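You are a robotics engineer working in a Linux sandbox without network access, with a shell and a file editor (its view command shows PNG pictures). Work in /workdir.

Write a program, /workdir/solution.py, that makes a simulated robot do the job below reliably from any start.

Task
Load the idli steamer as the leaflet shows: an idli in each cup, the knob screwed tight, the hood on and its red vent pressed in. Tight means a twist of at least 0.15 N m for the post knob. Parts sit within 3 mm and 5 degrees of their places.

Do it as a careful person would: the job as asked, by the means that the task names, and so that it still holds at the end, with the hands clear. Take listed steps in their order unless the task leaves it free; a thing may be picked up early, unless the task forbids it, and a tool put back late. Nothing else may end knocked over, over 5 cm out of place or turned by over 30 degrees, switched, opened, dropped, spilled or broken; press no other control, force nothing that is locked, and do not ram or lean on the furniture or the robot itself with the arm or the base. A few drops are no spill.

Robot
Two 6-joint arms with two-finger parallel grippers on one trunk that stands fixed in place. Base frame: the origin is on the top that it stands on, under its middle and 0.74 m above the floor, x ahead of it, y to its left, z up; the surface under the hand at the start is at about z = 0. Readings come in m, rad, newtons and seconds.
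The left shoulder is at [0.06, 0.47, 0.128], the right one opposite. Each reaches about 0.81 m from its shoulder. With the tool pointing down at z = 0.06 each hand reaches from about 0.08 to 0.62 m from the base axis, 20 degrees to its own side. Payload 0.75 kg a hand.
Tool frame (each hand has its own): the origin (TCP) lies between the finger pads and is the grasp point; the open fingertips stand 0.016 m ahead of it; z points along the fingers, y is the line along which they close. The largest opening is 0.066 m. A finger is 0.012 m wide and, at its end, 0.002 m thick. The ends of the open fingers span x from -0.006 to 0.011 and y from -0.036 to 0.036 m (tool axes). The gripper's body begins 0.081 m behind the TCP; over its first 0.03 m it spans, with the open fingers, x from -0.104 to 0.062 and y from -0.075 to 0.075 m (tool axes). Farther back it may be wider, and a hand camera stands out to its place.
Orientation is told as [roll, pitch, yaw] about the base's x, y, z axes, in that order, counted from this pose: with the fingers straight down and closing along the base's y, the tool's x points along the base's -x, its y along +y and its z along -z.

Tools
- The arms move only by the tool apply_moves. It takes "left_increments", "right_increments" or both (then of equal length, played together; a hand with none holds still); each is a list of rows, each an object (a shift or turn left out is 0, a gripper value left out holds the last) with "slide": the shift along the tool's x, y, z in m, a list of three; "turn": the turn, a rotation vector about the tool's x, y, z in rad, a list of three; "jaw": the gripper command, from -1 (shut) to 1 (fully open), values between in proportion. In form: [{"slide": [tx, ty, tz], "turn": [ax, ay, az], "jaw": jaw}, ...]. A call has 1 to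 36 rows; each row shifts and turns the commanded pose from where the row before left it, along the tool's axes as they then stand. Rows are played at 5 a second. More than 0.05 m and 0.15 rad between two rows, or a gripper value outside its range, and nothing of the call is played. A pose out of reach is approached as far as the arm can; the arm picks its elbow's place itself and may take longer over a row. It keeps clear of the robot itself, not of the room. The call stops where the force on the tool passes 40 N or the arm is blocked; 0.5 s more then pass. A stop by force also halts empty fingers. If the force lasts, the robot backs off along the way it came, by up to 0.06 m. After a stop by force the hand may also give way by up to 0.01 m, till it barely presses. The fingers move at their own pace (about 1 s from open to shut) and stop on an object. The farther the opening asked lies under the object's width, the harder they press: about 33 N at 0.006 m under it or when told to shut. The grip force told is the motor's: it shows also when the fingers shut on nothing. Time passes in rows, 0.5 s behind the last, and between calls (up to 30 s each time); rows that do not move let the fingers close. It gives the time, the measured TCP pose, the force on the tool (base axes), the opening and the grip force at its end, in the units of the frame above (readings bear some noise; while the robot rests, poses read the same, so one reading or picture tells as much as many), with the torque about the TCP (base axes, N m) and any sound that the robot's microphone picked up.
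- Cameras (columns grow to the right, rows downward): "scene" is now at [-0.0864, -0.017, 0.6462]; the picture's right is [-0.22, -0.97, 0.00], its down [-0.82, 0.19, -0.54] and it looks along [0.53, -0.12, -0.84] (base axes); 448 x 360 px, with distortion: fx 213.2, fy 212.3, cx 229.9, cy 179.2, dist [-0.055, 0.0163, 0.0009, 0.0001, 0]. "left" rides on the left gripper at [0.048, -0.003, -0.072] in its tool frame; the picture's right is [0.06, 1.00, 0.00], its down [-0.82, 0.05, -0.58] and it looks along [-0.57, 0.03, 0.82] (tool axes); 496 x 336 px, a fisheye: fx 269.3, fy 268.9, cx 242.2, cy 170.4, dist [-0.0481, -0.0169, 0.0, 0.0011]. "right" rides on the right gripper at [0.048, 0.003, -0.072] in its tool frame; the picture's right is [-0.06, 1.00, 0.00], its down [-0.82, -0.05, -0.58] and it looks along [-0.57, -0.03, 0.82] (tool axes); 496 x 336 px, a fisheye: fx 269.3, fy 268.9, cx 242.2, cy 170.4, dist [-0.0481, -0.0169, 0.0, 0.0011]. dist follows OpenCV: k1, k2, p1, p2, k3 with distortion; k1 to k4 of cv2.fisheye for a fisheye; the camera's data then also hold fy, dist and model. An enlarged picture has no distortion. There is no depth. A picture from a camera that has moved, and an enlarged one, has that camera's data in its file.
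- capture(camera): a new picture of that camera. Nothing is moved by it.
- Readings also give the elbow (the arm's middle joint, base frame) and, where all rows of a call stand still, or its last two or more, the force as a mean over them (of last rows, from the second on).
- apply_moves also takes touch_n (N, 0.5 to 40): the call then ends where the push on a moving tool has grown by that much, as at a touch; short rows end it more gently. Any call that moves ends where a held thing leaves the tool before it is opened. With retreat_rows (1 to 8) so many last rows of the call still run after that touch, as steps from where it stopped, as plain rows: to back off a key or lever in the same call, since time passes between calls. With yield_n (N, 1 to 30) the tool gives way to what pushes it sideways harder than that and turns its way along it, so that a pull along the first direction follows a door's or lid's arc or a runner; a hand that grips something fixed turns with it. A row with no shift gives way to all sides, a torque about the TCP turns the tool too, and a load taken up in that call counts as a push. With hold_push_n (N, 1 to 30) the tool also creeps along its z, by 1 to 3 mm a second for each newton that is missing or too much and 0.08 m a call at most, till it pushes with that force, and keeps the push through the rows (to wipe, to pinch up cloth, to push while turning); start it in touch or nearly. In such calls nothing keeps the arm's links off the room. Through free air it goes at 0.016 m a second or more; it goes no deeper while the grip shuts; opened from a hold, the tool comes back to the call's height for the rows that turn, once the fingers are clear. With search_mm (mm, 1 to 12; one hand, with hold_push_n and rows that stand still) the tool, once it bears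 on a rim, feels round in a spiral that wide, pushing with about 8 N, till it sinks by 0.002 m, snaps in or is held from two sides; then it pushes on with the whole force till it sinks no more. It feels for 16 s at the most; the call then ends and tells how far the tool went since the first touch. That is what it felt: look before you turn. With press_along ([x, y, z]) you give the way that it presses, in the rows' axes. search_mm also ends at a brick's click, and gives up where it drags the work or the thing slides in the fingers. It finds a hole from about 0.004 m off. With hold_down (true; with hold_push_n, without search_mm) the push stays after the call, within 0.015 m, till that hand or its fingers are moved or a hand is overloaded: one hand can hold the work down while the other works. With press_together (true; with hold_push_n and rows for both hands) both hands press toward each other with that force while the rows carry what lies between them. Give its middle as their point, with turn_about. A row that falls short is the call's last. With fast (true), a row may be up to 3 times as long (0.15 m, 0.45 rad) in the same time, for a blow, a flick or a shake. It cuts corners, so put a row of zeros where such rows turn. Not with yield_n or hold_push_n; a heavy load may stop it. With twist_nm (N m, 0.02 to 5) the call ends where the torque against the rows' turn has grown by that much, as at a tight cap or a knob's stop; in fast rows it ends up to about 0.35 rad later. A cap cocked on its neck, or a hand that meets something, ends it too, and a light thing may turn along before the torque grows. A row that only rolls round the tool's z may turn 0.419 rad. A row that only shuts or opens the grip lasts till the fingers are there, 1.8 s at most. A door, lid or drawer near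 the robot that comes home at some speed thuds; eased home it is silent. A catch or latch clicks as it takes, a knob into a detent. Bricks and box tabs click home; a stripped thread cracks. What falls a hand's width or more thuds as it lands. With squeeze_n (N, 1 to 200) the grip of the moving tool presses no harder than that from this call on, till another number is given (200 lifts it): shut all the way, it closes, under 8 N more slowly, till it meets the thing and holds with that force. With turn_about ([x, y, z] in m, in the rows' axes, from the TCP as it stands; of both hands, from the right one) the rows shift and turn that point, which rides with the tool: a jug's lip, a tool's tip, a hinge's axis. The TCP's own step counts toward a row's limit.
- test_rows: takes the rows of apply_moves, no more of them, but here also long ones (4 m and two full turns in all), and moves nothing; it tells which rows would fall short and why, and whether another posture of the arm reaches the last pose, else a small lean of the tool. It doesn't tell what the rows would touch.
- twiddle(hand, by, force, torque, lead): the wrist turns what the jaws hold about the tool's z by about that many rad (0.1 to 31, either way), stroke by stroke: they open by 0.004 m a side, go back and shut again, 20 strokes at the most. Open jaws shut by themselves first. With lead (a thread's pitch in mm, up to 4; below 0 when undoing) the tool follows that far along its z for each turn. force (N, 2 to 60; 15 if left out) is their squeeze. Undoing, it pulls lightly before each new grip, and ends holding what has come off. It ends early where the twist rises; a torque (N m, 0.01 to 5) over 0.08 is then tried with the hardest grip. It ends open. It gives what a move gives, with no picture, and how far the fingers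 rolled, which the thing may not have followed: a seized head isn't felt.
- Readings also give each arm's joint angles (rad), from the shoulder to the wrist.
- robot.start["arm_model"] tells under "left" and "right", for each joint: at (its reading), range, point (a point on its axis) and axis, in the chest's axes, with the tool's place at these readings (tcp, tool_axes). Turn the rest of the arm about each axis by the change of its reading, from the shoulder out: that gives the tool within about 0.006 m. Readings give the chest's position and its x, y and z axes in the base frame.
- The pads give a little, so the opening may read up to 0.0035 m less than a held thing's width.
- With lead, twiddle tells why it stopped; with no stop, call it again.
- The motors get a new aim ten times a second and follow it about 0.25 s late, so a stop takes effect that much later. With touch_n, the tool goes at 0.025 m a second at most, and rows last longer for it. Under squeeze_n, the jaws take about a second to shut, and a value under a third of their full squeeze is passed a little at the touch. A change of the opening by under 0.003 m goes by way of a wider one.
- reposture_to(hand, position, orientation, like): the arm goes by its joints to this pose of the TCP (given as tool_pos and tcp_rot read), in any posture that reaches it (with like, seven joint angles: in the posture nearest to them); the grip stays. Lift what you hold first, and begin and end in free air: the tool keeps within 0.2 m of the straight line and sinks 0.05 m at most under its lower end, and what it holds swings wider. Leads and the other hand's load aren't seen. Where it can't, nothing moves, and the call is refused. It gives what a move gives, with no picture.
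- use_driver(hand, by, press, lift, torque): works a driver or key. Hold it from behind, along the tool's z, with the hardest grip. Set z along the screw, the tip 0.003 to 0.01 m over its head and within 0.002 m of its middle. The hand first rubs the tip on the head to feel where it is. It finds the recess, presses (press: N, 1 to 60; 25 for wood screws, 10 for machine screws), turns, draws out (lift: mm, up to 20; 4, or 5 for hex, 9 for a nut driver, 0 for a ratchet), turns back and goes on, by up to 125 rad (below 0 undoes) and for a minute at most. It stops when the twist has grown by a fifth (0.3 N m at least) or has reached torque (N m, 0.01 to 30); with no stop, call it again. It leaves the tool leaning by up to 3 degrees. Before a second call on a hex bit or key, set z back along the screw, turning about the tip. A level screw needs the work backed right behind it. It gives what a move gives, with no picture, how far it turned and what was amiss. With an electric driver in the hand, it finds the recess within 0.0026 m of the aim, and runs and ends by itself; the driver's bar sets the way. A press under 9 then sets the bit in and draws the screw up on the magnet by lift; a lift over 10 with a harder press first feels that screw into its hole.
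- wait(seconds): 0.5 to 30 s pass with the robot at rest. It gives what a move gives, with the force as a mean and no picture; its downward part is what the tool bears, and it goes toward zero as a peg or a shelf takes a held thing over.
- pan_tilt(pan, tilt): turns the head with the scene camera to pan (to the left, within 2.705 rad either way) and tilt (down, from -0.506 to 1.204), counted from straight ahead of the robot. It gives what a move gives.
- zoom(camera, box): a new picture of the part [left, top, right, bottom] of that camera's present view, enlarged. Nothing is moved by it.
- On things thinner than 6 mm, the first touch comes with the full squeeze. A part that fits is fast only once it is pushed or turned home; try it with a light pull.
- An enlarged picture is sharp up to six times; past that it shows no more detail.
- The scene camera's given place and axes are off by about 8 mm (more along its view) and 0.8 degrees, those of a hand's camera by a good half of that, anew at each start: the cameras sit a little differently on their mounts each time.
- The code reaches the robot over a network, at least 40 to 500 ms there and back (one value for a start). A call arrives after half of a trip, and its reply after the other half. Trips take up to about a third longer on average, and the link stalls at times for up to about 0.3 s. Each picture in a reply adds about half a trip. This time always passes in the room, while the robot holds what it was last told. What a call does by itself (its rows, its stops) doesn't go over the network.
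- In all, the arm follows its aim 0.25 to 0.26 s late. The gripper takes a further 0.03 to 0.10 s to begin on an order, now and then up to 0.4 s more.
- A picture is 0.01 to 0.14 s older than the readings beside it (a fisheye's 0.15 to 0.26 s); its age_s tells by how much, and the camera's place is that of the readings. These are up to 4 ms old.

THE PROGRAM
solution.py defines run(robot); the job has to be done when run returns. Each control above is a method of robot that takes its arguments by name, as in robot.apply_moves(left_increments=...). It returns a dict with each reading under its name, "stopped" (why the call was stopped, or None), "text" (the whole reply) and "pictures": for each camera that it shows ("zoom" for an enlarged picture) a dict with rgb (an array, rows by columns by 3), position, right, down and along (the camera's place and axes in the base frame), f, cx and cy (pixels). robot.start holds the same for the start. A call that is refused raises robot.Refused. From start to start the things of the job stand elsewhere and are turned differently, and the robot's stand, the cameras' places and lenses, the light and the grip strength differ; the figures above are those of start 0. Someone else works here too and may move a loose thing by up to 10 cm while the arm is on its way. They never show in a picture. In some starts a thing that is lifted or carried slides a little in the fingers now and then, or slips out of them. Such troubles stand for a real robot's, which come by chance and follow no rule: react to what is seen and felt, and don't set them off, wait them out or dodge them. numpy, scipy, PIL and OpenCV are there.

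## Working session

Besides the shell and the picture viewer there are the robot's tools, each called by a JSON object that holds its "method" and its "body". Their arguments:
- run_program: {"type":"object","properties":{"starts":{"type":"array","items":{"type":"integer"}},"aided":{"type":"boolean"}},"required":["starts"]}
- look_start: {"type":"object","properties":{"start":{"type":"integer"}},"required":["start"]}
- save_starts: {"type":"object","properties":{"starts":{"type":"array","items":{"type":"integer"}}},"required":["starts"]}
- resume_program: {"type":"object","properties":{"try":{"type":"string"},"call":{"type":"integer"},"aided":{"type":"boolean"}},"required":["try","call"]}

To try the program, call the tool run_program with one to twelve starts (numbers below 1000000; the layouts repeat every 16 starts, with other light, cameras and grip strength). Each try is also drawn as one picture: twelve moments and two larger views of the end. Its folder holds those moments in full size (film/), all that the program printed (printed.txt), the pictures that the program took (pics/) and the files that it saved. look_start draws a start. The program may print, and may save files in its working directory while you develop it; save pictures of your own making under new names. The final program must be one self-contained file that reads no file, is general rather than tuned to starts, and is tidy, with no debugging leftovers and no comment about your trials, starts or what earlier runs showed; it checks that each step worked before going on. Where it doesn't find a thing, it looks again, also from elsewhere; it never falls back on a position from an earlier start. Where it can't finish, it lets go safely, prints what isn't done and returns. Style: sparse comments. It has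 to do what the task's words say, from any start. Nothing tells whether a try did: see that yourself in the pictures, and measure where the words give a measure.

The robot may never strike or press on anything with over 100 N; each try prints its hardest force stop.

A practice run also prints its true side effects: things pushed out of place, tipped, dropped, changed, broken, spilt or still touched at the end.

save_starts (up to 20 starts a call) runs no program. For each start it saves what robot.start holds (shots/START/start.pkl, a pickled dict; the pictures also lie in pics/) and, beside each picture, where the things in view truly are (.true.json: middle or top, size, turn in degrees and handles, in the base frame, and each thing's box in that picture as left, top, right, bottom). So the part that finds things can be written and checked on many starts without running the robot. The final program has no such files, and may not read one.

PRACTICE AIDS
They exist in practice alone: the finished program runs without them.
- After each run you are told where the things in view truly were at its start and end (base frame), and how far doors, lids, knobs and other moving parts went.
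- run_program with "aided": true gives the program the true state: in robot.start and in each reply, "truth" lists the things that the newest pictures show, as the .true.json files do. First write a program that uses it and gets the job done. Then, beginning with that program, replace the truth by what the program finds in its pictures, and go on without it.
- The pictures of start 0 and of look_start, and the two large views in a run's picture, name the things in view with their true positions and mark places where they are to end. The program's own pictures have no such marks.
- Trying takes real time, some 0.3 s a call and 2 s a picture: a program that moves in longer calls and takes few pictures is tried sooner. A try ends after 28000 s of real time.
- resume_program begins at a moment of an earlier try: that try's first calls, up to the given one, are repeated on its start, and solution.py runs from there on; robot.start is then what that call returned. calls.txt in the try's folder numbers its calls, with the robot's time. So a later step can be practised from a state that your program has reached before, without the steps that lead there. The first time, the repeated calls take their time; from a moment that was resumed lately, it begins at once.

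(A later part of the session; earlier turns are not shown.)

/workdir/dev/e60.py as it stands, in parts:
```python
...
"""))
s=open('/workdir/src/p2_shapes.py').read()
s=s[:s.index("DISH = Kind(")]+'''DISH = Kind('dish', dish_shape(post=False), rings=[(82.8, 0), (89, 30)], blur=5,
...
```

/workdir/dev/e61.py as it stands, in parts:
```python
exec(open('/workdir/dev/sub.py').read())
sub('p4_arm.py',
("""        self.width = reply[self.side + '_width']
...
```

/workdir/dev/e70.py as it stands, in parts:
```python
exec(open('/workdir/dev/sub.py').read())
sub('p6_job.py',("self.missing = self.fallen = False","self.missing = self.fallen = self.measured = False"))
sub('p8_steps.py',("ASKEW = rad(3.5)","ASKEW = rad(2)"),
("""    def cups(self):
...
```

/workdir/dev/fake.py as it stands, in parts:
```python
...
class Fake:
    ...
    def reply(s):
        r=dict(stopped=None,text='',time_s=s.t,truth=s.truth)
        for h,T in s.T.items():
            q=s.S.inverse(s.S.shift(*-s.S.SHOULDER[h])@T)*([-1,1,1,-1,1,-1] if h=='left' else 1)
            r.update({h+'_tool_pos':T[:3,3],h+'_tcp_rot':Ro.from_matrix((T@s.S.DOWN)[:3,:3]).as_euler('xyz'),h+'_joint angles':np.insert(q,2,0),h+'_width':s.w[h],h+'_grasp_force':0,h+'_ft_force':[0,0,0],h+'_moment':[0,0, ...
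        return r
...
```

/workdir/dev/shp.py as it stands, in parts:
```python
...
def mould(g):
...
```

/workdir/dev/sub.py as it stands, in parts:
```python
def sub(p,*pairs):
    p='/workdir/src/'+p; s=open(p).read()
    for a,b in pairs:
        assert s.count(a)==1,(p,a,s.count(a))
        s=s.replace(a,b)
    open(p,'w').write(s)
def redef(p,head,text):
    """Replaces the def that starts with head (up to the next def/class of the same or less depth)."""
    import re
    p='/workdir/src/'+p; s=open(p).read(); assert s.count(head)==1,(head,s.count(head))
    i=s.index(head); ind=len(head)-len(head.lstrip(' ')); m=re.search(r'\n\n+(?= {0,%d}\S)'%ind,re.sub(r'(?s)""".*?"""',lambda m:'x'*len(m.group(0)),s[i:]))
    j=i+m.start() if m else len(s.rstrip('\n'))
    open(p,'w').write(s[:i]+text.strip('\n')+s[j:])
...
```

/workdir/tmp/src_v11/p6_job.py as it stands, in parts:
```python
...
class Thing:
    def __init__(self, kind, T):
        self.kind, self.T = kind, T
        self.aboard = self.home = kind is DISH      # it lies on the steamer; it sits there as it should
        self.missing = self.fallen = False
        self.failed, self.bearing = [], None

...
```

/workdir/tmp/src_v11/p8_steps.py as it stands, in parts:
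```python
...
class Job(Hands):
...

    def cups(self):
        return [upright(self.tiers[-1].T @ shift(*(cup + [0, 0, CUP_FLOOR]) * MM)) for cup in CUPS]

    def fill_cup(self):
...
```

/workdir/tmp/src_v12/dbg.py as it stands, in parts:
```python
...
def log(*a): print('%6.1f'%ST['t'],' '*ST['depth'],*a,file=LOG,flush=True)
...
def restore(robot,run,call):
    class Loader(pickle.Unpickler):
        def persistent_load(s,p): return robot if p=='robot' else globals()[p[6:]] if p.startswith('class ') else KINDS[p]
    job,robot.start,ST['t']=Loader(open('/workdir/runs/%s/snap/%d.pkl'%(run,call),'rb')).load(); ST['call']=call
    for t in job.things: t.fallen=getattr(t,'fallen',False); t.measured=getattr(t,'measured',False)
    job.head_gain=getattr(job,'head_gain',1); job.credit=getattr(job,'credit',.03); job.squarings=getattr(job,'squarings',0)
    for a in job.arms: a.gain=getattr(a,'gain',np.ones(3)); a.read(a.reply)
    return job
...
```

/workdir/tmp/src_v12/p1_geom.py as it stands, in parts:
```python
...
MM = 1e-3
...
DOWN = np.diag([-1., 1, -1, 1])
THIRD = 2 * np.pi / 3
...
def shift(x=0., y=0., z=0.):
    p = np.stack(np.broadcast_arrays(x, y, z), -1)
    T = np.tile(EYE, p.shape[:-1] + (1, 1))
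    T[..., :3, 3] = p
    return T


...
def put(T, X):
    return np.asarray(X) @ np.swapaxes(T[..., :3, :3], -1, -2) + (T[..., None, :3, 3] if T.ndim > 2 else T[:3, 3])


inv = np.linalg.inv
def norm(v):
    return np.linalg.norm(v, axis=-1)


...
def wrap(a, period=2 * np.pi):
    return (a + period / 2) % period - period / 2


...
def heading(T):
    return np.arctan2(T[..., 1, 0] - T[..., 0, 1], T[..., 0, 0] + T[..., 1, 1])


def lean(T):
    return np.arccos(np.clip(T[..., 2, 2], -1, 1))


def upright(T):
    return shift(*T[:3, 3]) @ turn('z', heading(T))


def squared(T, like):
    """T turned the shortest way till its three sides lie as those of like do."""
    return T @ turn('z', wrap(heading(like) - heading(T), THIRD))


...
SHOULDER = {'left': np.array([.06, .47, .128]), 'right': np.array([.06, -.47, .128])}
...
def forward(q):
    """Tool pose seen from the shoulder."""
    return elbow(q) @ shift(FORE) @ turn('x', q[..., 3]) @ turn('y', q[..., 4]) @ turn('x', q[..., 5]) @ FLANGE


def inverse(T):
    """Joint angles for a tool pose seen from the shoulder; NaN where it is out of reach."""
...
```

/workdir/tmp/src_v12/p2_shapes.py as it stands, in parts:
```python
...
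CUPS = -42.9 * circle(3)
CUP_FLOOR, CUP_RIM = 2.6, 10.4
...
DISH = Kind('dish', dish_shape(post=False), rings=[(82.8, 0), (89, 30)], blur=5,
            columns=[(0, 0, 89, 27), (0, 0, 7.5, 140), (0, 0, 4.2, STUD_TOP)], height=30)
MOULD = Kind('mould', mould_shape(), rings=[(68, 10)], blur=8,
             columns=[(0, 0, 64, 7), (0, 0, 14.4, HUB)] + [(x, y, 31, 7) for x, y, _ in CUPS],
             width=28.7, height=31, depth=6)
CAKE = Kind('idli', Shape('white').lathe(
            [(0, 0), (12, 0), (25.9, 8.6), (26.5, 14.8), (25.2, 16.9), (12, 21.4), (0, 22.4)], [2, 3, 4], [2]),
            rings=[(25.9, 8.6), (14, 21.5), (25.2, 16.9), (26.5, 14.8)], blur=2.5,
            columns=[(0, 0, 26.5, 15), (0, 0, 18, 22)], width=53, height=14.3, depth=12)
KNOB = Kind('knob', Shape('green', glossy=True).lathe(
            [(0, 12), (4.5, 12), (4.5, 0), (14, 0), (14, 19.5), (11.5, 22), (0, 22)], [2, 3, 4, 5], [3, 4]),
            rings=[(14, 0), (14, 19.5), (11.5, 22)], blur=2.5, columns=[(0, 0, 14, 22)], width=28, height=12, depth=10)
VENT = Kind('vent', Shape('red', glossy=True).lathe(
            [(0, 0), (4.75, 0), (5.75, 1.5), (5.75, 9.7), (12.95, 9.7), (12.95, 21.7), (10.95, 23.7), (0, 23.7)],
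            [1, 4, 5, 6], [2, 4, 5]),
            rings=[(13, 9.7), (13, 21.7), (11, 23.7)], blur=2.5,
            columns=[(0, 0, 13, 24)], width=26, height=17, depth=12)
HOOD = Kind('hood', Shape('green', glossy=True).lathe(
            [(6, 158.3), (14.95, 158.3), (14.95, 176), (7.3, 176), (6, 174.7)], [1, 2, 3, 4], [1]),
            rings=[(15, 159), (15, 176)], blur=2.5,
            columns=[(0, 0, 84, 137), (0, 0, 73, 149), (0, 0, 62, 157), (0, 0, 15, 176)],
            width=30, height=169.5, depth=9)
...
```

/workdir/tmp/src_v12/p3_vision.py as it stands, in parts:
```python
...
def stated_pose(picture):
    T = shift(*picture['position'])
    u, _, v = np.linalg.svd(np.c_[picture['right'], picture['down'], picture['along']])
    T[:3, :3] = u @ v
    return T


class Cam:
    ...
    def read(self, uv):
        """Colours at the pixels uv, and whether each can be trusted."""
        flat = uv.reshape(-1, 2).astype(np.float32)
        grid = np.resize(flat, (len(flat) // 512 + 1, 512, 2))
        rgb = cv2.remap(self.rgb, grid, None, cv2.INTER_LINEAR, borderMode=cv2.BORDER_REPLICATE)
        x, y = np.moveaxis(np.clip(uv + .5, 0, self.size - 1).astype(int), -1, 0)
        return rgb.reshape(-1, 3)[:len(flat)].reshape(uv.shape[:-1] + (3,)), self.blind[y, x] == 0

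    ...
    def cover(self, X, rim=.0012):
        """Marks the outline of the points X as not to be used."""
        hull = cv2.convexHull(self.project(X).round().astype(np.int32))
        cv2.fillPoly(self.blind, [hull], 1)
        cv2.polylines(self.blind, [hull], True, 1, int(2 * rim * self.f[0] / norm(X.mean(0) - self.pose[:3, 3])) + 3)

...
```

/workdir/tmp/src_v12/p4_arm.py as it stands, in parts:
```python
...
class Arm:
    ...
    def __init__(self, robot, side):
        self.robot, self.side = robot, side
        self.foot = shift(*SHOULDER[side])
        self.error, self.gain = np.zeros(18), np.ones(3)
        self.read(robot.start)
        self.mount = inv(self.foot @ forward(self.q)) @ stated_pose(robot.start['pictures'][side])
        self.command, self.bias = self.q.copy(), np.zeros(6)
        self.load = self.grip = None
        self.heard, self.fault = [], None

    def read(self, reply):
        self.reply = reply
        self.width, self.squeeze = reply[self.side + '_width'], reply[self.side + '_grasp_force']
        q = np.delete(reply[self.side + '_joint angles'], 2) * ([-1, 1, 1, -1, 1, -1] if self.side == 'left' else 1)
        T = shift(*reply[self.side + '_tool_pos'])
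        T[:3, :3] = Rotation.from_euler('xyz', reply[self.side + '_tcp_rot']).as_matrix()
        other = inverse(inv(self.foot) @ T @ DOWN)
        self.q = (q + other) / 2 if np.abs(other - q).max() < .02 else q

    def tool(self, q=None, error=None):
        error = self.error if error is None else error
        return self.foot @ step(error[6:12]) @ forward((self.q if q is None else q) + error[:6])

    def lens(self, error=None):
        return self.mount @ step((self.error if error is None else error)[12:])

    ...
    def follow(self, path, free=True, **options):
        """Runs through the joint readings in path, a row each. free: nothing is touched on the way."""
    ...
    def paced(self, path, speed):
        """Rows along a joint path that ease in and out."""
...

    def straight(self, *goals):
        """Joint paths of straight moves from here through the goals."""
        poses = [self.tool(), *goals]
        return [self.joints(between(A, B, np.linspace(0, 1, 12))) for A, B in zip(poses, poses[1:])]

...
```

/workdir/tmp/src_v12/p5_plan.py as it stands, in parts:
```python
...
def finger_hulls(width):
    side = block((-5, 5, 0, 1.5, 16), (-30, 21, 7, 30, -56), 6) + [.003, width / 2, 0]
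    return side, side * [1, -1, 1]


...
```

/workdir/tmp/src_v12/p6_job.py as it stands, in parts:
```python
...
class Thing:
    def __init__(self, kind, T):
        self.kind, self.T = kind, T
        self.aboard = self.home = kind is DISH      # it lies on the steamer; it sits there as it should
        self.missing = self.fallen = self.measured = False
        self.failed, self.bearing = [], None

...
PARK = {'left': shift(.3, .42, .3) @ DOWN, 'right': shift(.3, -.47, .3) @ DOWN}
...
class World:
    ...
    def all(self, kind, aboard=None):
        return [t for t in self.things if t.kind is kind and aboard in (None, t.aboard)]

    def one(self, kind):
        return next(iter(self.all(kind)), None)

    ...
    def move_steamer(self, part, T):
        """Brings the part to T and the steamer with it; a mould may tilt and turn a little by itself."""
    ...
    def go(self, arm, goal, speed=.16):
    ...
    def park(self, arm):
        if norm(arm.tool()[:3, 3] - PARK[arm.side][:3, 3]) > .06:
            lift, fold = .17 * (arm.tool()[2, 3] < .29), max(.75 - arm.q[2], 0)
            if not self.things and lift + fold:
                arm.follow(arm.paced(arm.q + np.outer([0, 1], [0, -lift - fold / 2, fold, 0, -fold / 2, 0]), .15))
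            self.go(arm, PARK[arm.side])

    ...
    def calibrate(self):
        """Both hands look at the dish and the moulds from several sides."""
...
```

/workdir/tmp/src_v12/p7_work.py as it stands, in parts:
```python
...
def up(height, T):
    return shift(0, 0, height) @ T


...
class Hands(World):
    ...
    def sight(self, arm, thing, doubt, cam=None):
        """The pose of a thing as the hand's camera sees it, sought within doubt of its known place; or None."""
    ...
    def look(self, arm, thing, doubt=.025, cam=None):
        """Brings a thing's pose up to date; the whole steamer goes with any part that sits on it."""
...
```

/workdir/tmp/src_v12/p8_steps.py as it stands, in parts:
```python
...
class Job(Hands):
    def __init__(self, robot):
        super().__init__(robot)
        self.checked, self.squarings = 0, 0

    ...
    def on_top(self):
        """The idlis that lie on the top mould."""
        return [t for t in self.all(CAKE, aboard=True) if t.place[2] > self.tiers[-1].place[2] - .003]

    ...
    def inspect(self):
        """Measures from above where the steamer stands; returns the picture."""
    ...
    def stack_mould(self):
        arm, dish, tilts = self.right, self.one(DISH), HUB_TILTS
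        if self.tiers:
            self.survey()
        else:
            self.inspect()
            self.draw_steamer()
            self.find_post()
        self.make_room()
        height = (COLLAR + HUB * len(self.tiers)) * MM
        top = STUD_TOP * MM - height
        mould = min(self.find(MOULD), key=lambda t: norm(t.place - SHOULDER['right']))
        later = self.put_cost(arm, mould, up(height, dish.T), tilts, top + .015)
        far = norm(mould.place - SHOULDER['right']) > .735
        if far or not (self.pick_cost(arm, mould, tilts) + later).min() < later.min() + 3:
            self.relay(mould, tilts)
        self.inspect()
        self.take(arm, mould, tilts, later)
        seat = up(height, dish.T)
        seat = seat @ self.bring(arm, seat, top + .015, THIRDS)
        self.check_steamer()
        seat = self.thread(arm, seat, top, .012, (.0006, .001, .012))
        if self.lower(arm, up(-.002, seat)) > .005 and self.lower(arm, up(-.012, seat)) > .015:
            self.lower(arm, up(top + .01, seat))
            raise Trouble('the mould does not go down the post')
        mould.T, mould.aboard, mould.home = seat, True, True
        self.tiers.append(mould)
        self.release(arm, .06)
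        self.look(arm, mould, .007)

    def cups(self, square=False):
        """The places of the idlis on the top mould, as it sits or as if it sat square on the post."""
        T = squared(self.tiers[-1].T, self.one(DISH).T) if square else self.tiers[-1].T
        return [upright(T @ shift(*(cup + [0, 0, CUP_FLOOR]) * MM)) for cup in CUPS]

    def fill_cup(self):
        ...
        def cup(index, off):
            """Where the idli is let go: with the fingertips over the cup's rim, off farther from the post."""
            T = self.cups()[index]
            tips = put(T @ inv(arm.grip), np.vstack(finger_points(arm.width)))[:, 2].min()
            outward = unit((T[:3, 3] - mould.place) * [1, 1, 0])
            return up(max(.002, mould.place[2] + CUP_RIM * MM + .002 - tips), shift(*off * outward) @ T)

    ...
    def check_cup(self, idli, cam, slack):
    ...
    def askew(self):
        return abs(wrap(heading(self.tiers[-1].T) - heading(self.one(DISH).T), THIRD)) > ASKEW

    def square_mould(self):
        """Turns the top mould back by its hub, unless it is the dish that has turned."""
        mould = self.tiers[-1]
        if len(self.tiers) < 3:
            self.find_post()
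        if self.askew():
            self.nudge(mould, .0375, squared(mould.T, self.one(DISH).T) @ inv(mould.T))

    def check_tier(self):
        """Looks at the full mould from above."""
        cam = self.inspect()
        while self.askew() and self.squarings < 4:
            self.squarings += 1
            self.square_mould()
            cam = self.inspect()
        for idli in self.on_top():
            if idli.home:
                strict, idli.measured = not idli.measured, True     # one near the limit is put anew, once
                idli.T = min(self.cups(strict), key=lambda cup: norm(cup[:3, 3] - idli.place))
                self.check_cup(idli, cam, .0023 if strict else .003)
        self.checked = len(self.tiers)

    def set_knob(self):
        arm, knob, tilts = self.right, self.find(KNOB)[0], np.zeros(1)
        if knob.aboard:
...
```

View /workdir/tmp/v.png

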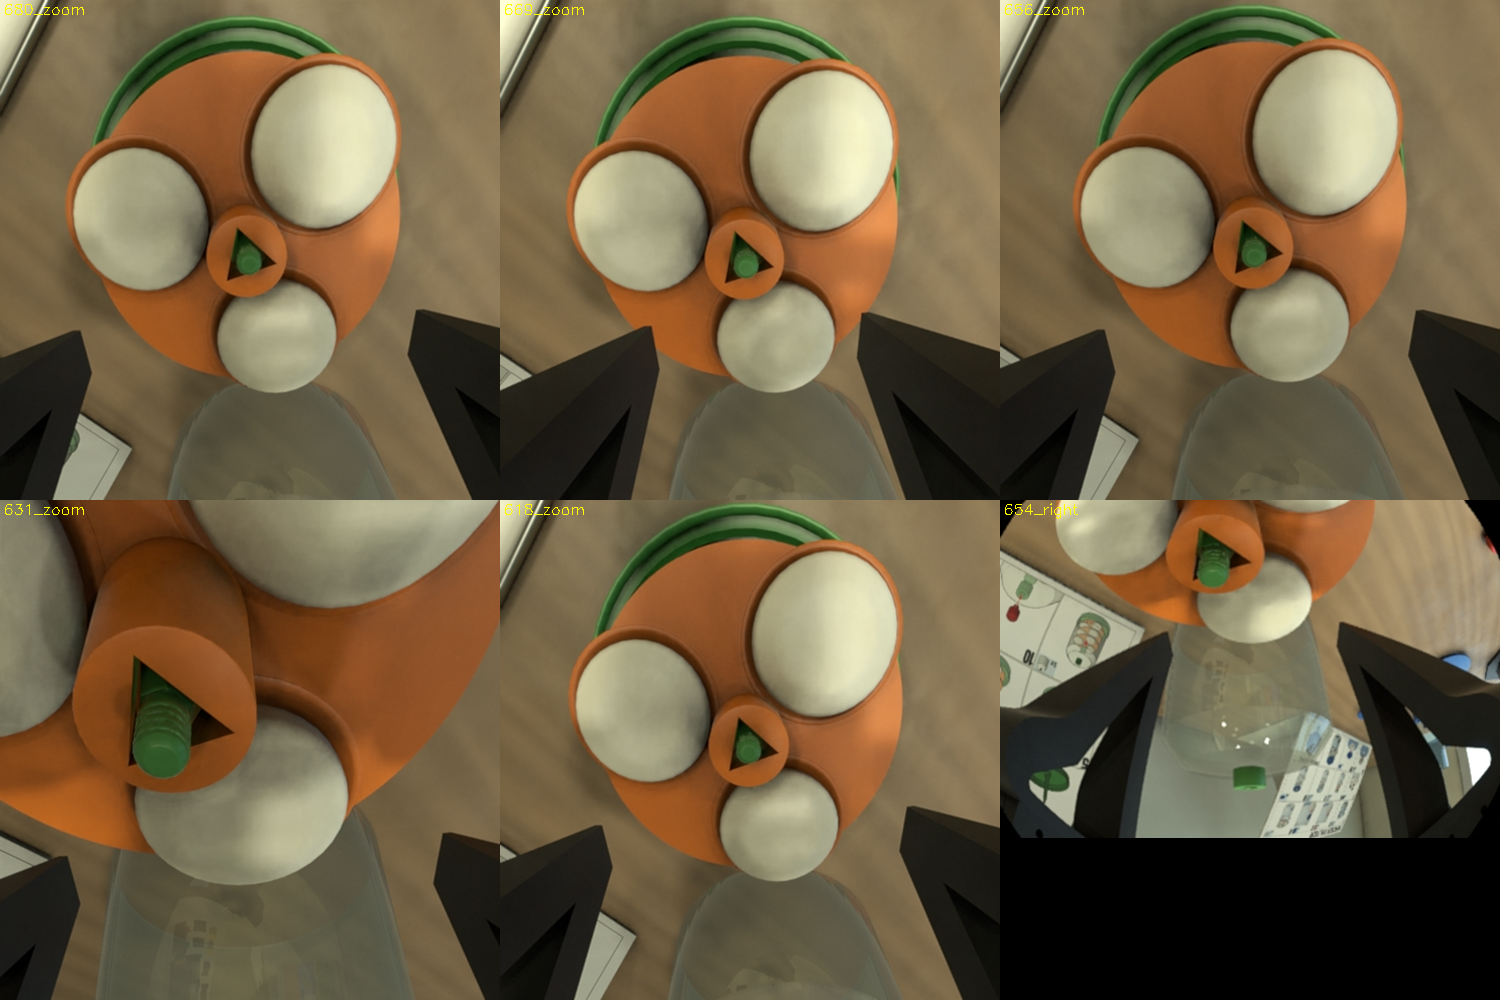

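```bash
cd /workdir && grep -B1 "> check_tier" runs/055_start301/dbg.txt | grep snapshot | tr '\n' ';'; echo; awk '/> check_tier/{n++} n==3' runs/055_start301/dbg.txt | head -10 | cut -c1-170; ls runs/054_start301/pics | grep png | tail -100 | head -62 | tr '\n' ' '; cat > dev/k41.py <<'E'
import sys,pickle,json,os,numpy as np
from PIL import Image
sys.path.insert(0,'/workdir')
src=''.join(open('/workdir/src/'+f).read() for f in sorted(os.listdir('/workdir/src')) if f[0]=='p')
exec(src)
np.set_printoptions(precision=1,suppress=True,linewidth=200)
KINDS={k.name:k for k in (DISH,MOULD,CAKE,KNOB,VENT,HOOD)}
class R: pass
def load(run,call):
    robot=R()
    class Loader(pickle.Unpickler):
        def persistent_load(s,p): return robot if p=='robot' else globals()[p[6:]] if p.startswith('class ') else KINDS[p]
    job,robot.start,t=Loader(open('/workdir/runs/%s/snap/%d.pkl'%(run,call),'rb')).load()
    for t in job.things: t.measured=getattr(t,'measured',False)
    return job
def cam_of(job,path,width):
    p=json.load(open(path[:-3]+'json')); p['rgb']=np.array(Image.open(path).convert('RGB')); arm=job.right
    arm.q=inverse(inv(arm.foot)@stated_pose(p)@inv(arm.mount)); arm.width=width
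    cam=Cam(p,arm.tool()@arm.lens(),arm.gain)
    for finger in finger_hulls(width): cam.cover(put(arm.tool(),finger))
    return cam
def state(job):
    m=job.tiers[-1]; return 'mould %s lean %.1f askew %.1f dish %s'%(m.place*1000,np.degrees(lean(m.T)),np.degrees(wrap(heading(m.T)-heading(job.one(DISH).T),THIRD)),job.one(DISH).place*1000)
def offsets(job,cam):
    out=[]
    for idli in job.on_top():
        idli.T=min(job.cups(),key=lambda c:norm(c[:3,3]-idli.place)); T=job.sight(job.right,idli,.006,cam)
        out.append(None if T is None else (put(T,CAKE.middle)-put(idli.T,CAKE.middle))*1000)
    return out
E
cat > dev/k42.py <<'E'
exec(open('/workdir/dev/k41.py').read())
call=int(sys.argv[1]); P='/workdir/runs/054_start301/pics/'
job=load('055_start301',call); print(state(job))
for name in sys.argv[2:]:
    cam=cam_of(job,P+name+'.png',.062)
    ok=job.look(job.right,job.tiers[-1],.025 if 'zoom' in name else .004,cam); s=state(job)
    if 'zoom' in name: job.look(job.right,job.one(DISH),.003,cam); print(name,ok,s,'|',job.tiers[-1].place*1000,offsets(job,cam))
    else: print(name,ok,s)
E
```

```text
 247.3  snapshot 146; 386.9  snapshot 243; 550.4  snapshot 350;
 550.4  > check_tier
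 550.4   > inspect
 554.1    go right at [ 368.5 -160.4  244.8] yaw 45 tilt -5 off [ 2.1  1.5 -3.4]
 554.1    f177_sight orange share 0.87/0.87 n 263 at [ 367.  -162.8  104.8] moved [ 0.8 -0.1  0.4] lean 0.2 turned -0.1
 554.1    f178_sight green share 0.88/0.88 n 88 at [ 368.2 -162.6    0.1] moved [ 1.2  0.1 -1. ] lean 0.2 turned 0.0
 554.1     steamer [ 368.1 -162.5    0.1] yaw 30.1 top askew [-0.4] true [([0.375, -0.16, 0.079], -90.0)] [(0.0, 0), (0.0, 0), (0.0, 0)]
 554.1   f179_sight white share 0.99/0.99 n 79 at [ 324.2 -163.9  106.7] moved [-1.1 -1.2  0.3] lean 0.9 turned 0.0
 554.1   f180_sight white share 0.99/0.99 n 77 at [ 389.9 -125.2  107.3] moved [0.4 0.2 0.9] lean 0.8 turned 0.0
 554.1   f181_sight white share 1.00/1.00 n 79 at [ 388.5 -200.3  107.4] moved [-1.2 -0.6  0.8] lean 1.0 turned -0.0
 554.1  snapshot 352
420_zoom.png 422_zoom.png 430_zoom.png 432_zoom.png 433_zoom.png 437_zoom.png 440_right.png 443_zoom.png 447_zoom.png 448_zoom.png 449_zoom.png 450_zoom.png 451_zoom.png 452_zoom.png 454_zoom.png 456_zoom.png 462_zoom.png 464_zoom.png 465_zoom.png 474_zoom.png 477_right.png 479_zoom.png 483_zoom.png 484_zoom.png 485_zoom.png 486_zoom.png 487_zoom.png 488_zoom.png 490_zoom.png 492_zoom.png 500_zoom.png 503_zoom.png 504_zoom.png 507_zoom.png 510_right.png 512_zoom.png 516_zoom.png 517_zoom.png 518_zoom.png 519_zoom.png 520_zoom.png 521_zoom.png 523_zoom.png 525_zoom.png 533_zoom.png 536_zoom.png 537_zoom.png 540_zoom.png 543_right.png 545_zoom.png 549_zoom.png 550_zoom.png 551_zoom.png 552_zoom.png 553_zoom.png 554_zoom.png 556_zoom.png 558_zoom.png 565_zoom.png 567_zoom.png 568_right.png 577_zoom.png 
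```

```bash
cd /workdir && python3 dev/k42.py 350 440_right 443_zoom 454_zoom 477_right 479_zoom 490_zoom 510_right 512_zoom 523_zoom 543_right 545_zoom 556_zoom 580_right 582_zoom 593_zoom 616_right 618_zoom 629_zoom 654_right 656_zoom 669_zoom 680_zoom 2>&1 | sed 's/array//g' | cut -c1-210
```

```text
mould [ 366.2 -162.7  104.4] lean 0.2 askew -0.3 dish [ 366.3 -162.7    0.6]
440_right True mould [ 369.9 -158.3  105.2] lean 0.2 askew 0.7 dish [ 370.  -158.3    1.4]
443_zoom True mould [ 370.1 -160.   105.2] lean 0.1 askew 0.3 dish [ 370.1 -160.1    1.4] | [ 369.8 -160.3  104. ] [([1.5, 0. , 0.3]), ([0.3, 1.1, 1.1]), ([0.4, 1.2, 0.9])]
454_zoom True mould [ 370.  -159.2  104.6] lean 0.0 askew 0.6 dish [ 370.  -159.2    0.8] | [ 369.5 -159.5  103.4] [([1.7, 0.2, 0. ]), ([0.5, 1.2, 0.9]), ([0.6, 1.2, 0.9])]
477_right True mould [ 369.6 -161.6  104.5] lean 0.1 askew 0.7 dish [ 369.5 -161.6    0.7]
479_zoom True mould [ 370.3 -160.6  105.2] lean 0.2 askew 0.5 dish [ 370.4 -160.5    1.4] | [ 369.7 -161.3  104.4] [([ 1.1,  2.2, -0. ]), ([0.6, 1.6, 0.7]), ([0.8, 1.6, 0.6])]
490_zoom True mould [ 369.5 -157.7  103.9] lean 0.1 askew 0.7 dish [ 369.5 -157.7    0.1] | [ 369.  -158.1  102.9] [([1. , 1.9, 0.2]), ([0.5, 1.3, 0.9]), ([0.7, 1.3, 0.7])]
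510_right True mould [ 369.6 -161.6  104.2] lean 0.1 askew 1.0 dish [ 369.6 -161.6    0.4]
512_zoom True mould [ 369.3 -160.6  105.2] lean 0.5 askew 0.6 dish [ 369.5 -160.4    1.4] | [ 368.1 -161.4  104.8] [([ 0.8,  2.1, -0.5]), ([1.2, 1.8, 0.2]), ([1.4, 1.9, 0.2])]
523_zoom True mould [ 369.6 -159.4  104.8] lean 0.0 askew 0.7 dish [ 369.6 -159.4    1. ] | [ 369.1 -159.7  103.7] [([0.1, 1.5, 0.4]), ([0.5, 1.2, 1.1]), ([0.7, 1.2, 0.9])]
543_right True mould [ 370.  -161.7  104.3] lean 0.1 askew 0.8 dish [ 369.9 -161.7    0.5]
545_zoom True mould [ 370.2 -159.8  104.9] lean 0.1 askew 0.6 dish [ 370.2 -159.8    1.1] | [ 369.7 -160.1  103.8] [([0.1, 0.3, 0.4]), ([0.5, 1.3, 1. ]), ([0.7, 1.3, 0.8])]
556_zoom True mould [ 369.8 -159.2  104.3] lean 0.1 askew 0.6 dish [ 369.8 -159.2    0.5] | [ 369.2 -159.5  103.3] [([0.2, 0.3, 0.4]), ([0.5, 1.3, 0.9]), ([0.8, 1.3, 0.8])]
580_right True mould [ 369.8 -160.6  105.2] lean 0.2 askew 0.5 dish [ 369.9 -160.5    1.4]
582_zoom True mould [ 370.  -161.1  106.1] lean 0.1 askew 0.5 dish [ 370.  -161.1    2.3] | [ 369.5 -161.6  105.1] [([0.1, 0.4, 0.3]), ([1.3, 1.7, 0.8]), ([0.7, 1.4, 0.8])]
593_zoom True mould [ 369.7 -158.4  104.7] lean 0.1 askew 0.7 dish [ 369.7 -158.3    0.9] | [ 369.  -158.7  103.6] [([0.2, 0.3, 0.4]), ([1.4, 1.5, 1. ]), ([0.8, 1.3, 0.8])]
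616_right True mould [ 369.7 -160.5  105.2] lean 0.2 askew 1.2 dish [ 369.8 -160.4    1.4]
618_zoom True mould [ 369.7 -161.3  107. ] lean 0.2 askew 1.2 dish [ 369.7 -161.3    3.2] | [ 369.2 -161.7  106.1] [([0.1, 0.3, 0.2]), ([1.3, 1.3, 0.7]), ([0.7, 1.3, 0.6])]
629_zoom True mould [ 369.7 -158.4  105. ] lean 0.1 askew 1.3 dish [ 369.7 -158.4    1.2] | [ 369.3 -158.7  103.8] [([-0. ,  0.3,  0.4]), ([1.1, 1.2, 0.9]), ([0.6, 1.3, 0.8])]
654_right True mould [ 369.1 -161.7  104.5] lean 0.1 askew 3.7 dish [ 369.1 -161.6    0.7]
656_zoom True mould [ 369.1 -161.4  105.4] lean 0.4 askew 4.0 dish [ 369.2 -161.2    1.6] | [ 368.6 -161.4  104.7] [([-0. ,  0.2,  0.1]), ([0.6, 1.7, 0.6]), ([0.4, 1. , 0.5])]
669_zoom True mould [ 370.3 -160.5  105.1] lean 0.1 askew 0.2 dish [ 370.3 -160.5    1.3] | [ 369.7 -160.1  104.1] [([ 0.1, -0.3,  0.4]), ([0.8, 1.3, 0.9]), ([0.5, 0.6, 0.8])]
680_zoom True mould [ 370.2 -159.8  105.1] lean 0.0 askew 0.3 dish [ 370.2 -159.8    1.3] | [ 369.7 -159.4  104. ] [([-0. , -0.4,  0.4]), ([0.7, 1.1, 1. ]), ([0.4, 0.5, 0.8])]
```

```bash
cd /workdir && ls runs/054_start301/pics | grep png | head -32 | tr '\n' ' '; echo; cat > dev/k43.py <<'E'
exec(open('/workdir/dev/k41.py').read())
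P='/workdir/runs/054_start301/pics/'
def pic(name):
    p=json.load(open(P+name[:-3]+'json')); p['rgb']=np.array(Image.open(P+name).convert('RGB')); return p
names=[n for n in sorted(os.listdir(P)) if n.endswith('png') and n[:3]!='000']
old=load('055_start301',350); start=old.robot.start
class Fake:
    def __init__(s): s.start=start
    def pan_tilt(s,**k): pass
    def capture(s,camera):
        n=names.pop(0); assert camera in n,(camera,n); return {'pictures':{camera:pic(n)}}
    def zoom(s,camera,box):
        n=names.pop(0); assert 'zoom' in n,n; return {'pictures':{'zoom':pic(n)}}
job=Job(Fake())
Job.park=lambda s,a:None
def view(s,arm,*a):
    if arm.side not in names[0]: return False
    arm.q=inverse(inv(arm.foot)@stated_pose(pic(names[0]))@inv(arm.mount)); return True
Job.view=view
job.calibrate()
print('own  ',job.right.error*1000,job.one(DISH).place*1000); print('other',old.right.error*1000)
old.right.error,old.right.gain=job.right.error,job.right.gain
job=old
for name in '443_zoom 454_zoom 477_right 479_zoom 490_zoom 510_right 512_zoom 523_zoom 543_right 545_zoom 556_zoom 580_right 582_zoom 593_zoom 616_right 618_zoom 629_zoom 654_right 656_zoom 669_zoom 680_zoom'.split():
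    cam=cam_of(job,P+name+'.png',.062)
    ok=job.look(job.right,job.tiers[-1],.025 if 'zoom' in name else .004,cam); s=state(job)
    if 'zoom' in name:
        a=[round(float(norm(o[:2])),1) for o in offsets(job,cam)]; was=job.tiers[-1].place
        job.look(job.right,job.one(DISH),.003,cam); print(name,s,'| own fit',a,'| dish moves it',(job.tiers[-1].place-was)*1000,[round(float(norm(o[:2])),1) for o in offsets(job,cam)])
E
python3 dev/k43.py 2>&1 | cut -c1-230
```

```text
000_left.png 000_right.png 000_scene.png 006_scene.png 007_zoom.png 008_zoom.png 009_zoom.png 010_zoom.png 011_zoom.png 012_zoom.png 015_left.png 017_left.png 020_left.png 023_left.png 025_left.png 029_right.png 032_right.png 034_right.png 037_right.png 039_right.png 042_right.png 044_right.png 047_right.png 050_zoom.png 051_zoom.png 052_zoom.png 053_zoom.png 054_zoom.png 055_zoom.png 058_zoom.png 060_zoom.png 063_zoom.png 
own   [-10.   -5.8   9.4   6.1  52.8 -32.5   0.9  -0.5   1.2  -7.3  -2.9  -0.6  -4.3  -1.9   2.1  -0.3   0.3   2.9] [ 368. -164.    0.]
other [ -8.5  -1.4   4.    2.6  56.5 -31.2   1.   -0.4   0.   -3.2  -0.5  -0.5  -4.4  -2.    2.   -0.9  -0.3   1.5]
443_zoom mould [ 369.4 -159.7  106.1] lean 0.1 askew 0.3 dish [ 369.3 -159.8    2.3] | own fit [1.3, 0.9, 0.9] | dish moves it [-0.2 -0.1 -1.3] [1.5, 1.1, 1.1]
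454_zoom mould [ 369.3 -158.9  105.5] lean 0.1 askew 0.6 dish [ 369.3 -158.9    1.7] | own fit [1.2, 0.9, 0.9] | dish moves it [-0.4 -0.2 -1.2] [1.6, 1.2, 1.3]
479_zoom mould [ 369.6 -160.3  106.1] lean 0.2 askew 0.4 dish [ 369.7 -160.2    2.3] | own fit [1.7, 0.9, 1.0] | dish moves it [-0.5 -0.5 -0.8] [2.3, 1.6, 1.7]
490_zoom mould [ 368.8 -157.4  104.7] lean 0.1 askew 0.6 dish [ 368.8 -157.5    0.9] | own fit [1.6, 0.9, 1.0] | dish moves it [-0.5 -0.2 -1.1] [2.0, 1.2, 1.4]
512_zoom mould [ 368.5 -160.3  106.1] lean 0.5 askew 0.6 dish [ 368.7 -160.1    2.3] | own fit [1.3, 1.0, 1.1] | dish moves it [-1.1 -0.8 -0.5] [2.2, 2.1, 2.2]
523_zoom mould [ 368.9 -159.1  105.7] lean 0.1 askew 0.6 dish [ 368.9 -159.1    1.9] | own fit [1.2, 0.9, 1.0] | dish moves it [-0.4 -0.2 -1.2] [1.4, 1.2, 1.3]
545_zoom mould [ 369.5 -159.4  105.8] lean 0.1 askew 0.5 dish [ 369.5 -159.5    2. ] | own fit [0.4, 0.9, 1.0] | dish moves it [-0.5 -0.2 -1.2] [0.2, 1.3, 1.4]
556_zoom mould [ 369.1 -158.9  105.2] lean 0.1 askew 0.6 dish [ 369.1 -158.9    1.4] | own fit [0.4, 0.9, 1.0] | dish moves it [-0.5 -0.3 -1.2] [0.2, 1.3, 1.4]
582_zoom mould [ 369.3 -160.8  107. ] lean 0.0 askew 0.5 dish [ 369.3 -160.8    3.2] | own fit [0.4, 1.4, 1.0] | dish moves it [-0.4 -0.4 -1.1] [0.3, 2.0, 1.4]
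593_zoom mould [ 368.9 -158.   105.6] lean 0.1 askew 0.7 dish [ 369.  -158.     1.8] | own fit [0.4, 1.3, 1.0] | dish moves it [-0.5 -0.3 -1.1] [0.2, 1.9, 1.4]
618_zoom mould [ 369.  -160.9  107.9] lean 0.1 askew 1.2 dish [ 369.  -160.9    4.1] | own fit [0.4, 1.1, 0.9] | dish moves it [-0.4 -0.3 -1. ] [0.2, 1.7, 1.4]
629_zoom mould [ 369.  -158.   105.9] lean 0.1 askew 1.3 dish [ 369.  -158.1    2.1] | own fit [0.4, 1.1, 0.9] | dish moves it [-0.3 -0.3 -1.2] [0.2, 1.6, 1.3]
656_zoom mould [ 368.3 -161.   106.3] lean 0.3 askew 4.0 dish [ 368.5 -160.9    2.5] | own fit [0.5, 1.7, 0.9] | dish moves it [-0.4  0.  -0.8] [0.1, 1.8, 1.0]
669_zoom mould [ 369.6 -160.2  106. ] lean 0.0 askew 0.1 dish [ 369.6 -160.1    2.2] | own fit [0.5, 1.6, 0.9] | dish moves it [-0.5  0.4 -1.1] [0.4, 1.4, 0.6]
680_zoom mould [ 369.5 -159.5  106. ] lean 0.1 askew 0.3 dish [ 369.5 -159.5    2.2] | own fit [0.5, 1.5, 0.9] | dish moves it [-0.4  0.5 -1.2] [0.5, 1.2, 0.5]
```

```bash
cd /workdir && cat > dev/k44.py <<'E'
exec(open('/workdir/dev/k41.py').read())
P='/workdir/runs/054_start301/pics/'
job=load('055_start301',350); arm=job.right
for n in sorted(os.listdir(P)):
    if n.endswith('json') and int(sys.argv[1])<=int(n[:3])<=int(sys.argv[2]):
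        p=json.load(open(P+n))
        if p['position'][2]>.55: continue
        q=inverse(inv(arm.foot)@stated_pose(p)@inv(arm.mount))
        if np.isfinite(q).all(): T=arm.tool(q); print(n[:-5],T[:3,3]*1000,'tilt %.0f'%np.degrees(lean(T@DOWN)))
E
python3 dev/k44.py 300 385
```

```text
311_zoom [ 371.5 -158.   203.1] tilt 5
314_right [372.4 106.8  89.9] tilt 45
321_right [408.7 156.3  48. ] tilt 44
323_right [ 365.6 -165.3  212.4] tilt 46
331_right [ 368.3 -161.8  194.3] tilt 45
335_right [ 369.1 -162.3  196.7] tilt 45
344_right [ 369.9 -163.1  194.1] tilt 50
347_right [ 369.3 -161.5  196.9] tilt 51
351_right [ 368.9 -160.9  192.8] tilt 56
354_right [ 367.9 -160.9  196.4] tilt 56
361_right [ 366.  -161.3  193.8] tilt 61
364_right [ 365.7 -161.9  193.6] tilt 60
366_right [ 365.3 -163.6  192.5] tilt 63
371_right [ 340.2 -211.8  161.7] tilt 63
373_zoom [ 334.4 -515.4   72.6] tilt 6
375_zoom [ 331.1 -511.5   79.8] tilt 6
382_zoom [ 325.4 -510.7   57.5] tilt 4
384_zoom [ 395.8 -207.2  170.7] tilt 5
385_zoom [ 395.8 -207.2  170.4] tilt 5
```

```bash
cd /workdir && cat > dev/e71.py <<'E'
exec(open('/workdir/dev/sub.py').read())
sub('p6_job.py',("self.missing = self.fallen = self.measured = False","self.missing = self.fallen = False"),
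("""                arm.follow(arm.paced(arm.q + np.outer([0, 1], [0, -lift - fold / 2, fold, 0, -fold / 2, 0]), .15))
""","""                arm.bend(arm.q + [0, -lift - fold / 2, fold, 0, -fold / 2, 0])
"""))
sub('p4_arm.py',("""        self.foot = shift(*SHOULDER[side])
""","""        self.foot, self.signs = shift(*SHOULDER[side]), [-1, 1, 1, -1, 1, -1] if side == 'left' else 1
"""),
("""* ([-1, 1, 1, -1, 1, -1] if self.side == 'left' else 1)""","* self.signs"),
("""    def straight(self, *goals):
""","""    def bend(self, q):
        \"\"\"Goes to the posture q joint by joint. Rows cannot bend an elbow that is straight.\"\"\"
        if self.q[2] > .25:
            return self.follow(self.paced(np.array([self.q, q]), .15))
        T = self.foot @ forward(q) @ DOWN
        self.read(self.robot.reposture_to(hand=self.side, position=T[:3, 3].tolist(),
                                          orientation=Rotation.from_matrix(T[:3, :3]).as_euler('xyz').tolist(),
                                          like=np.insert(q * self.signs, 2, 0).tolist()))
        self.command, self.bias = q.copy(), np.zeros(6)

    def straight(self, *goals):
"""))
sub('p8_steps.py',
("""    def cups(self, square=False):
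        \"\"\"The places of the idlis on the top mould, as it sits or as if it sat square on the post.\"\"\"
        T = squared(self.tiers[-1].T, self.one(DISH).T) if square else self.tiers[-1].T
        return [upright(T @ shift(*(cup + [0, 0, CUP_FLOOR]) * MM)) for cup in CUPS]
""","""    def cups(self):
        return [upright(self.tiers[-1].T @ shift(*(cup + [0, 0, CUP_FLOOR]) * MM)) for cup in CUPS]
"""),
("self.checked, self.squarings = 0, 0","self.checked = self.rechecks = self.squarings = 0"),
("""        mould.T, mould.aboard, mould.home = seat, True, True
""","""        self.move_steamer(dish, up(-height, seat))
        mould.T, mould.aboard, mould.home = seat, True, True
"""))
redef('p8_steps.py','    def check_tier(','''
    def check_tier(self):
        """Looks at the full mould from above; the first look is the strictest, so that a doubtful idli is put anew."""
        cam = self.inspect()
        while self.askew() and self.squarings < 4:
            self.squarings += 1
            self.square_mould()
            cam = self.inspect()
        self.look(self.right, self.tiers[-1], .004, cam)
        slack, self.rechecks = .0023 + .0006 * self.rechecks, self.rechecks + 1
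        for idli in self.on_top():
            if idli.home:
                idli.T = min(self.cups(), key=lambda cup: norm(cup[:3, 3] - idli.place))
                self.check_cup(idli, cam, slack)
        self.checked, self.rechecks = len(self.tiers), 0
''')
sub('dbg.py',("; t.measured=getattr(t,'measured',False)",""),("job.squarings=getattr(job,'squarings',0)","job.squarings=getattr(job,'squarings',0); job.rechecks=getattr(job,'rechecks',0)"),
("for a in job.arms: a.gain","for a in job.arms: a.signs=[-1,1,1,-1,1,-1] if a.side=='left' else 1; a.gain"))
E
python3 dev/e71.py && python3 dev/wrap.py; diff tmp/src_v11/p8_steps.py src/p8_steps.py; cat > dev/x47.py <<'E'

def DEV(robot):
    job=Job(robot); arm=job.left
    def say(w): log(w,'q',arm.q*1000,'cmd-q',(arm.command-arm.q)*1000,'bias',arm.bias*1000,'tcp',arm.tool()[:3,3]*1000)
    say('start')
    lift, fold = .17 * (arm.tool()[2, 3] < .29), max(.75 - arm.q[2], 0)
    arm.bend(arm.q + [0, -lift - fold / 2, fold, 0, -fold / 2, 0]); say('bent'); log(arm.reply['text'][:900])
    arm.call([{}]*5); say('still')
    for k in range(2):
        job.go(arm,PARK['left']); say('park')
        job.go(arm,shift(.35,.2,.3)@DOWN); say('out')
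E
./build.sh dev/x47.py
```

```text
8c8
< ASKEW = rad(3.5)
---
> ASKEW = rad(2)
16c16
<         self.checked, self.squarings = 0, 0
---
>         self.checked = self.rechecks = self.squarings = 0
173a174
>         self.move_steamer(dish, up(-height, seat))
250c251
<         """Looks at the full mould from above."""
---
>         """Looks at the full mould from above; the first look is the strictest, so that a doubtful idli is put anew."""
255a257,258
>         self.look(self.right, self.tiers[-1], .004, cam)
>         slack, self.rechecks = .0023 + .0006 * self.rechecks, self.rechecks + 1
259,260c262,263
<                 self.check_cup(idli, cam, .003)
<         self.checked = len(self.tiers)
---
>                 self.check_cup(idli, cam, slack)
>         self.checked, self.rechecks = len(self.tiers), 0
  2155  13469 110857 solution.py
```

{"method": "run_program", "body": {"starts": [305], "aided": true}}

```text
start 305: the program ran to its end; ended at 9 s after 3 calls; force stops 0; side effects: none; picture: runs/056_start305/film.png
truly, at the start (base frame, m): steamer dish middle [0.375, -0.16, 0.079], turned -90.0 degrees; idli mould middle [0.279, 0.01, 0.021], turned -90.0 degrees; idli middle [0.521, -0.496, 0.011], turned -162.0 degrees; idli middle [0.24, -0.46, 0.015], turned 163.0 degrees; idli middle [0.065, -0.185, 0.011], turned -143.0 degrees; idli mould middle [0.3, 0.167, 0.021], turned -55.0 degrees; idli middle [0.512, -0.184, 0.011], turned 76.0 degrees; idli middle [0.264, -0.324, 0.015], turned -99.0 degrees; idli middle [0.44, -0.392, 0.015], turned -91.0 degrees; idli mould middle [0.463, 0.194, 0.021], turned -100.0 degrees; idli middle [0.338, -0.416, 0.015], turned 102.0 degrees; idli middle [0.528, -0.374, 0.011], turned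 -79.0 degrees; idli middle [0.412, -0.31, 0.016], turned -141.0 degrees; steamer hood middle [0.51, 0.0, 0.088], turned -90.0 degrees; post knob middle [0.221, -0.097, 0.011], turned -2.0 degrees; steam vent middle [0.157, -0.086, 0.012], turned 61.0 degrees
truly, at the end (base frame, m): steamer dish middle [0.375, -0.16, 0.079], turned -90.0 degrees; idli mould middle [0.279, 0.01, 0.021], turned -90.0 degrees; idli middle [0.521, -0.496, 0.011], turned -162.0 degrees; idli middle [0.24, -0.46, 0.015], turned 163.0 degrees; idli middle [0.065, -0.185, 0.011], turned -143.0 degrees; idli mould middle [0.3, 0.167, 0.021], turned -55.0 degrees; idli middle [0.512, -0.184, 0.011], turned 76.0 degrees; idli middle [0.264, -0.324, 0.015], turned -99.0 degrees; idli middle [0.44, -0.392, 0.015], turned -91.0 degrees; idli mould middle [0.463, 0.194, 0.021], turned -100.0 degrees; idli middle [0.338, -0.416, 0.015], turned 102.0 degrees; idli middle [0.528, -0.374, 0.011], turned -79.0 degrees; idli middle [0.412, -0.31, 0.016], turned -141.0 degrees; steamer hood middle [0.51, 0.0, 0.088], turned -90.0 degrees; post knob middle [0.221, -0.097, 0.011], turned -2.0 degrees; steam vent middle [0.157, -0.086, 0.012], turned 61.0 degrees
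EXC ^^^^^^^^^^^^^^^^^^^^^^^^^^^^^^^^^^^^^^^^^^
  File "solution.py", line 595, in follow
    raise Trouble('the %s arm was stopped: %s' % (self.side, self.fault))
<run_path>.Trouble: the left arm was stopped: stopped in row 19 (left hand): the arm was blocked; the commanded pose is now the measured one
```

```bash
cd /workdir && head -8 runs/056_start305/dbg.txt | cut -c1-700; python3 - <<'E'
import pickle,numpy as np
np.set_printoptions(precision=3,suppress=True,linewidth=200)
R=pickle.load(open('runs/056_start305/rec.pkl','rb'))
for c in R['calls']: print(c['call'],c['t'],c['side'],c['q'],c['command'],np.array(c['F']))
E
cat runs/056_start305/calls.txt
```

```text
   0.0  start q [-1126.   930.   143.    -0.  2107. -1121.] cmd-q [0. 0. 0. 0. 0. 0.] bias [0. 0. 0. 0. 0. 0.] tcp [288.9 -10.2 203.3]
   1.6  bent q [-1127.   874.    33.     2.  2210. -1119.] cmd-q [   1.  -417.5  717.    -2.  -406.5   -2. ] bias [0. 0. 0. 0. 0. 0.] tcp [279.1  10.  260.1]
   1.6  time_s: 1.6
left_tool_pos: [0.2787, 0.0099, 0.2592]
left_tcp_rot: [-0.019, -0.012, -0.007]
left_ft_force: [0.0, -1.3, -2.8]
left_moment: [-0.12, -0.07, -0.01]
left_width: 0.0661
1 1.6 left [-1.127  0.874  0.033  0.002  2.21  -1.119] [-1.126  0.93   0.143 -0.     2.107 -1.121] [ 0.  -1.3 -2.8]
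2 3.5 left [-1.127  0.874  0.033  0.002  2.211 -1.119] [-1.126  0.457  0.75   0.     1.804 -1.121] [ 0.7 -1.3 -2.3]
3 8.6 left [-0.89   0.86   0.021 -0.005  2.217 -0.89 ] [-1.126  0.457  0.75   0.     1.804 -1.121] [-2.2  3.3 -3.1]
1 1.6 s reposture_to
2 3.5 s apply_moves
3 8.6 s apply_moves
```

```bash
cd /workdir && sed -n 8,30p runs/056_start305/dbg.txt | cut -c1-300; python3 - <<'E'
exec(open('/workdir/dev/k41.py').read())
np.set_printoptions(precision=3)
F=shift(*SHOULDER['left'])
for q in ([-1.126,.457,.75,0,1.804,-1.121],[-1.127,.874,.033,.002,2.21,-1.119],[-1.126,.93,.143,0,2.107,-1.121]):
    T=F@forward(np.array(q))@DOWN; print(T[:3,3],Rotation.from_matrix(T[:3,:3]).as_euler('xyz'))
s=pickle.load(open('shots/12/start.pkl','rb')); print([(j['at'],j['range']) for j in s['arm_model']['left']['joints']] if 'joints' in s['arm_model']['left'] else s['arm_model']['left'])
E
grep -l reposture dev/*.py runs/*/calls.txt | head
```

```text
left_width: 0.0661
left_grasp_force: 0.1
left_joint angles: [1.127, 0.874, 0.0, 0.033, -0.002, 2.21, 1.119]
left_elbow: [0.1758, 0.228, 0.2748]
right_tool_pos: [0.3694, -0.3994, 0.3074]
right_tcp_rot: [-0.004, 0.012, 0.003]
right_ft_force: [-0.4, -0.1, 0.6]
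right_moment: [-0.04, 0.1, 0.03]
right_width: 0.066
right_grasp_force: 0.0
right_joint angles: [0.225, -0.099, 0.0, 1.419, 0.0, 1.836, 0.22]
right_elbow: [0.0867, -0.4621, 0.4321]
chest position: [-0.0, 0.0001, 0.1279]
chest axes: [[1.0, 0.0, 0.0], [0.0, 1.0, 0.0], [0.0, 0.0, 1.0]]
head pan, tilt: [-0.129, 1.019]
   3.5  still q [-1127.   874.    33.     2.  2211. -1119.] cmd-q [   1.  -417.5  717.    -2.  -407.5   -2. ] bias [0. 0. 0. 0. 0. 0.] tcp [279.   10.2 260. ]
   8.6     ## apply_moves stopped in row 19 (left hand): the arm was blocked; the commanded pose is now the measured one stops so far: 1|stopped in row 19 (left hand): the arm was blocked; the commanded pose is now the measured one
   8.6   !! TROUBLE the left arm was stopped: stopped in row 19 (left hand): the arm was blocked; the commanded pose is now the measured one
   8.6  Traceback (most recent call last):
  File "solution.py", line 2138, in run
    try: DEV(Spy(robot))
         ~~~^^^^^^^^^^^^
  File "solution.py", line 2154, in DEV
[0.272 0.026 0.28 ] [-0.118 -0.057 -0.002]
[0.279 0.01  0.26 ] [-0.021 -0.012 -0.007]
[ 0.289 -0.01   0.203] [ 0.035  0.017 -0.005]
{'at': [1.12626, 0.84334, 0.0, 0.25779, -0.00017, 2.04483, 1.12102], 'range': [[-3.05433, 3.05433], [-1.81514, 1.22173], [0.0, 0.0], [0.03491, 3.10669], [-3.05433, 3.05433], [-1.8326, 2.19911], [-3.05433, 3.05433]], 'point': [[0.06, 0.47, -0.048], [0.06, 0.47, 0.0], [0.06, 0.47, 0.0], [0.1734, 0.232, 0.155], [0.2501, 0.071, 0.2455], [0.2885, -0.0096, 0.2908], [0.2883, -0.0091, 0.186]], 'axis': [[0.0, 0.0, -1.0], [0.9028, 0.4301, 0.0], [0.0, 0.0, 0.0], [0.9028, 0.4301, 0.0], [-0.3836, 0.8051, -0.4525], [0.9027, 0.4302, 0.0001], [0.0018, -0.0042, 1.0]], 'slides': [False, False, False, False, False, False, False], 'tcp': [0.2882, -0.0087, 0.091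], 'tool_axes': [[-1.0, 0.0043, 0.0011], [0.0043, 1.0, 0.0042], [-0.001, 0.0042, -1.0]]}
dev/e3.py
dev/e71.py
runs/004_start0/calls.txt
runs/007_start6/calls.txt
runs/056_start305/calls.txt
```

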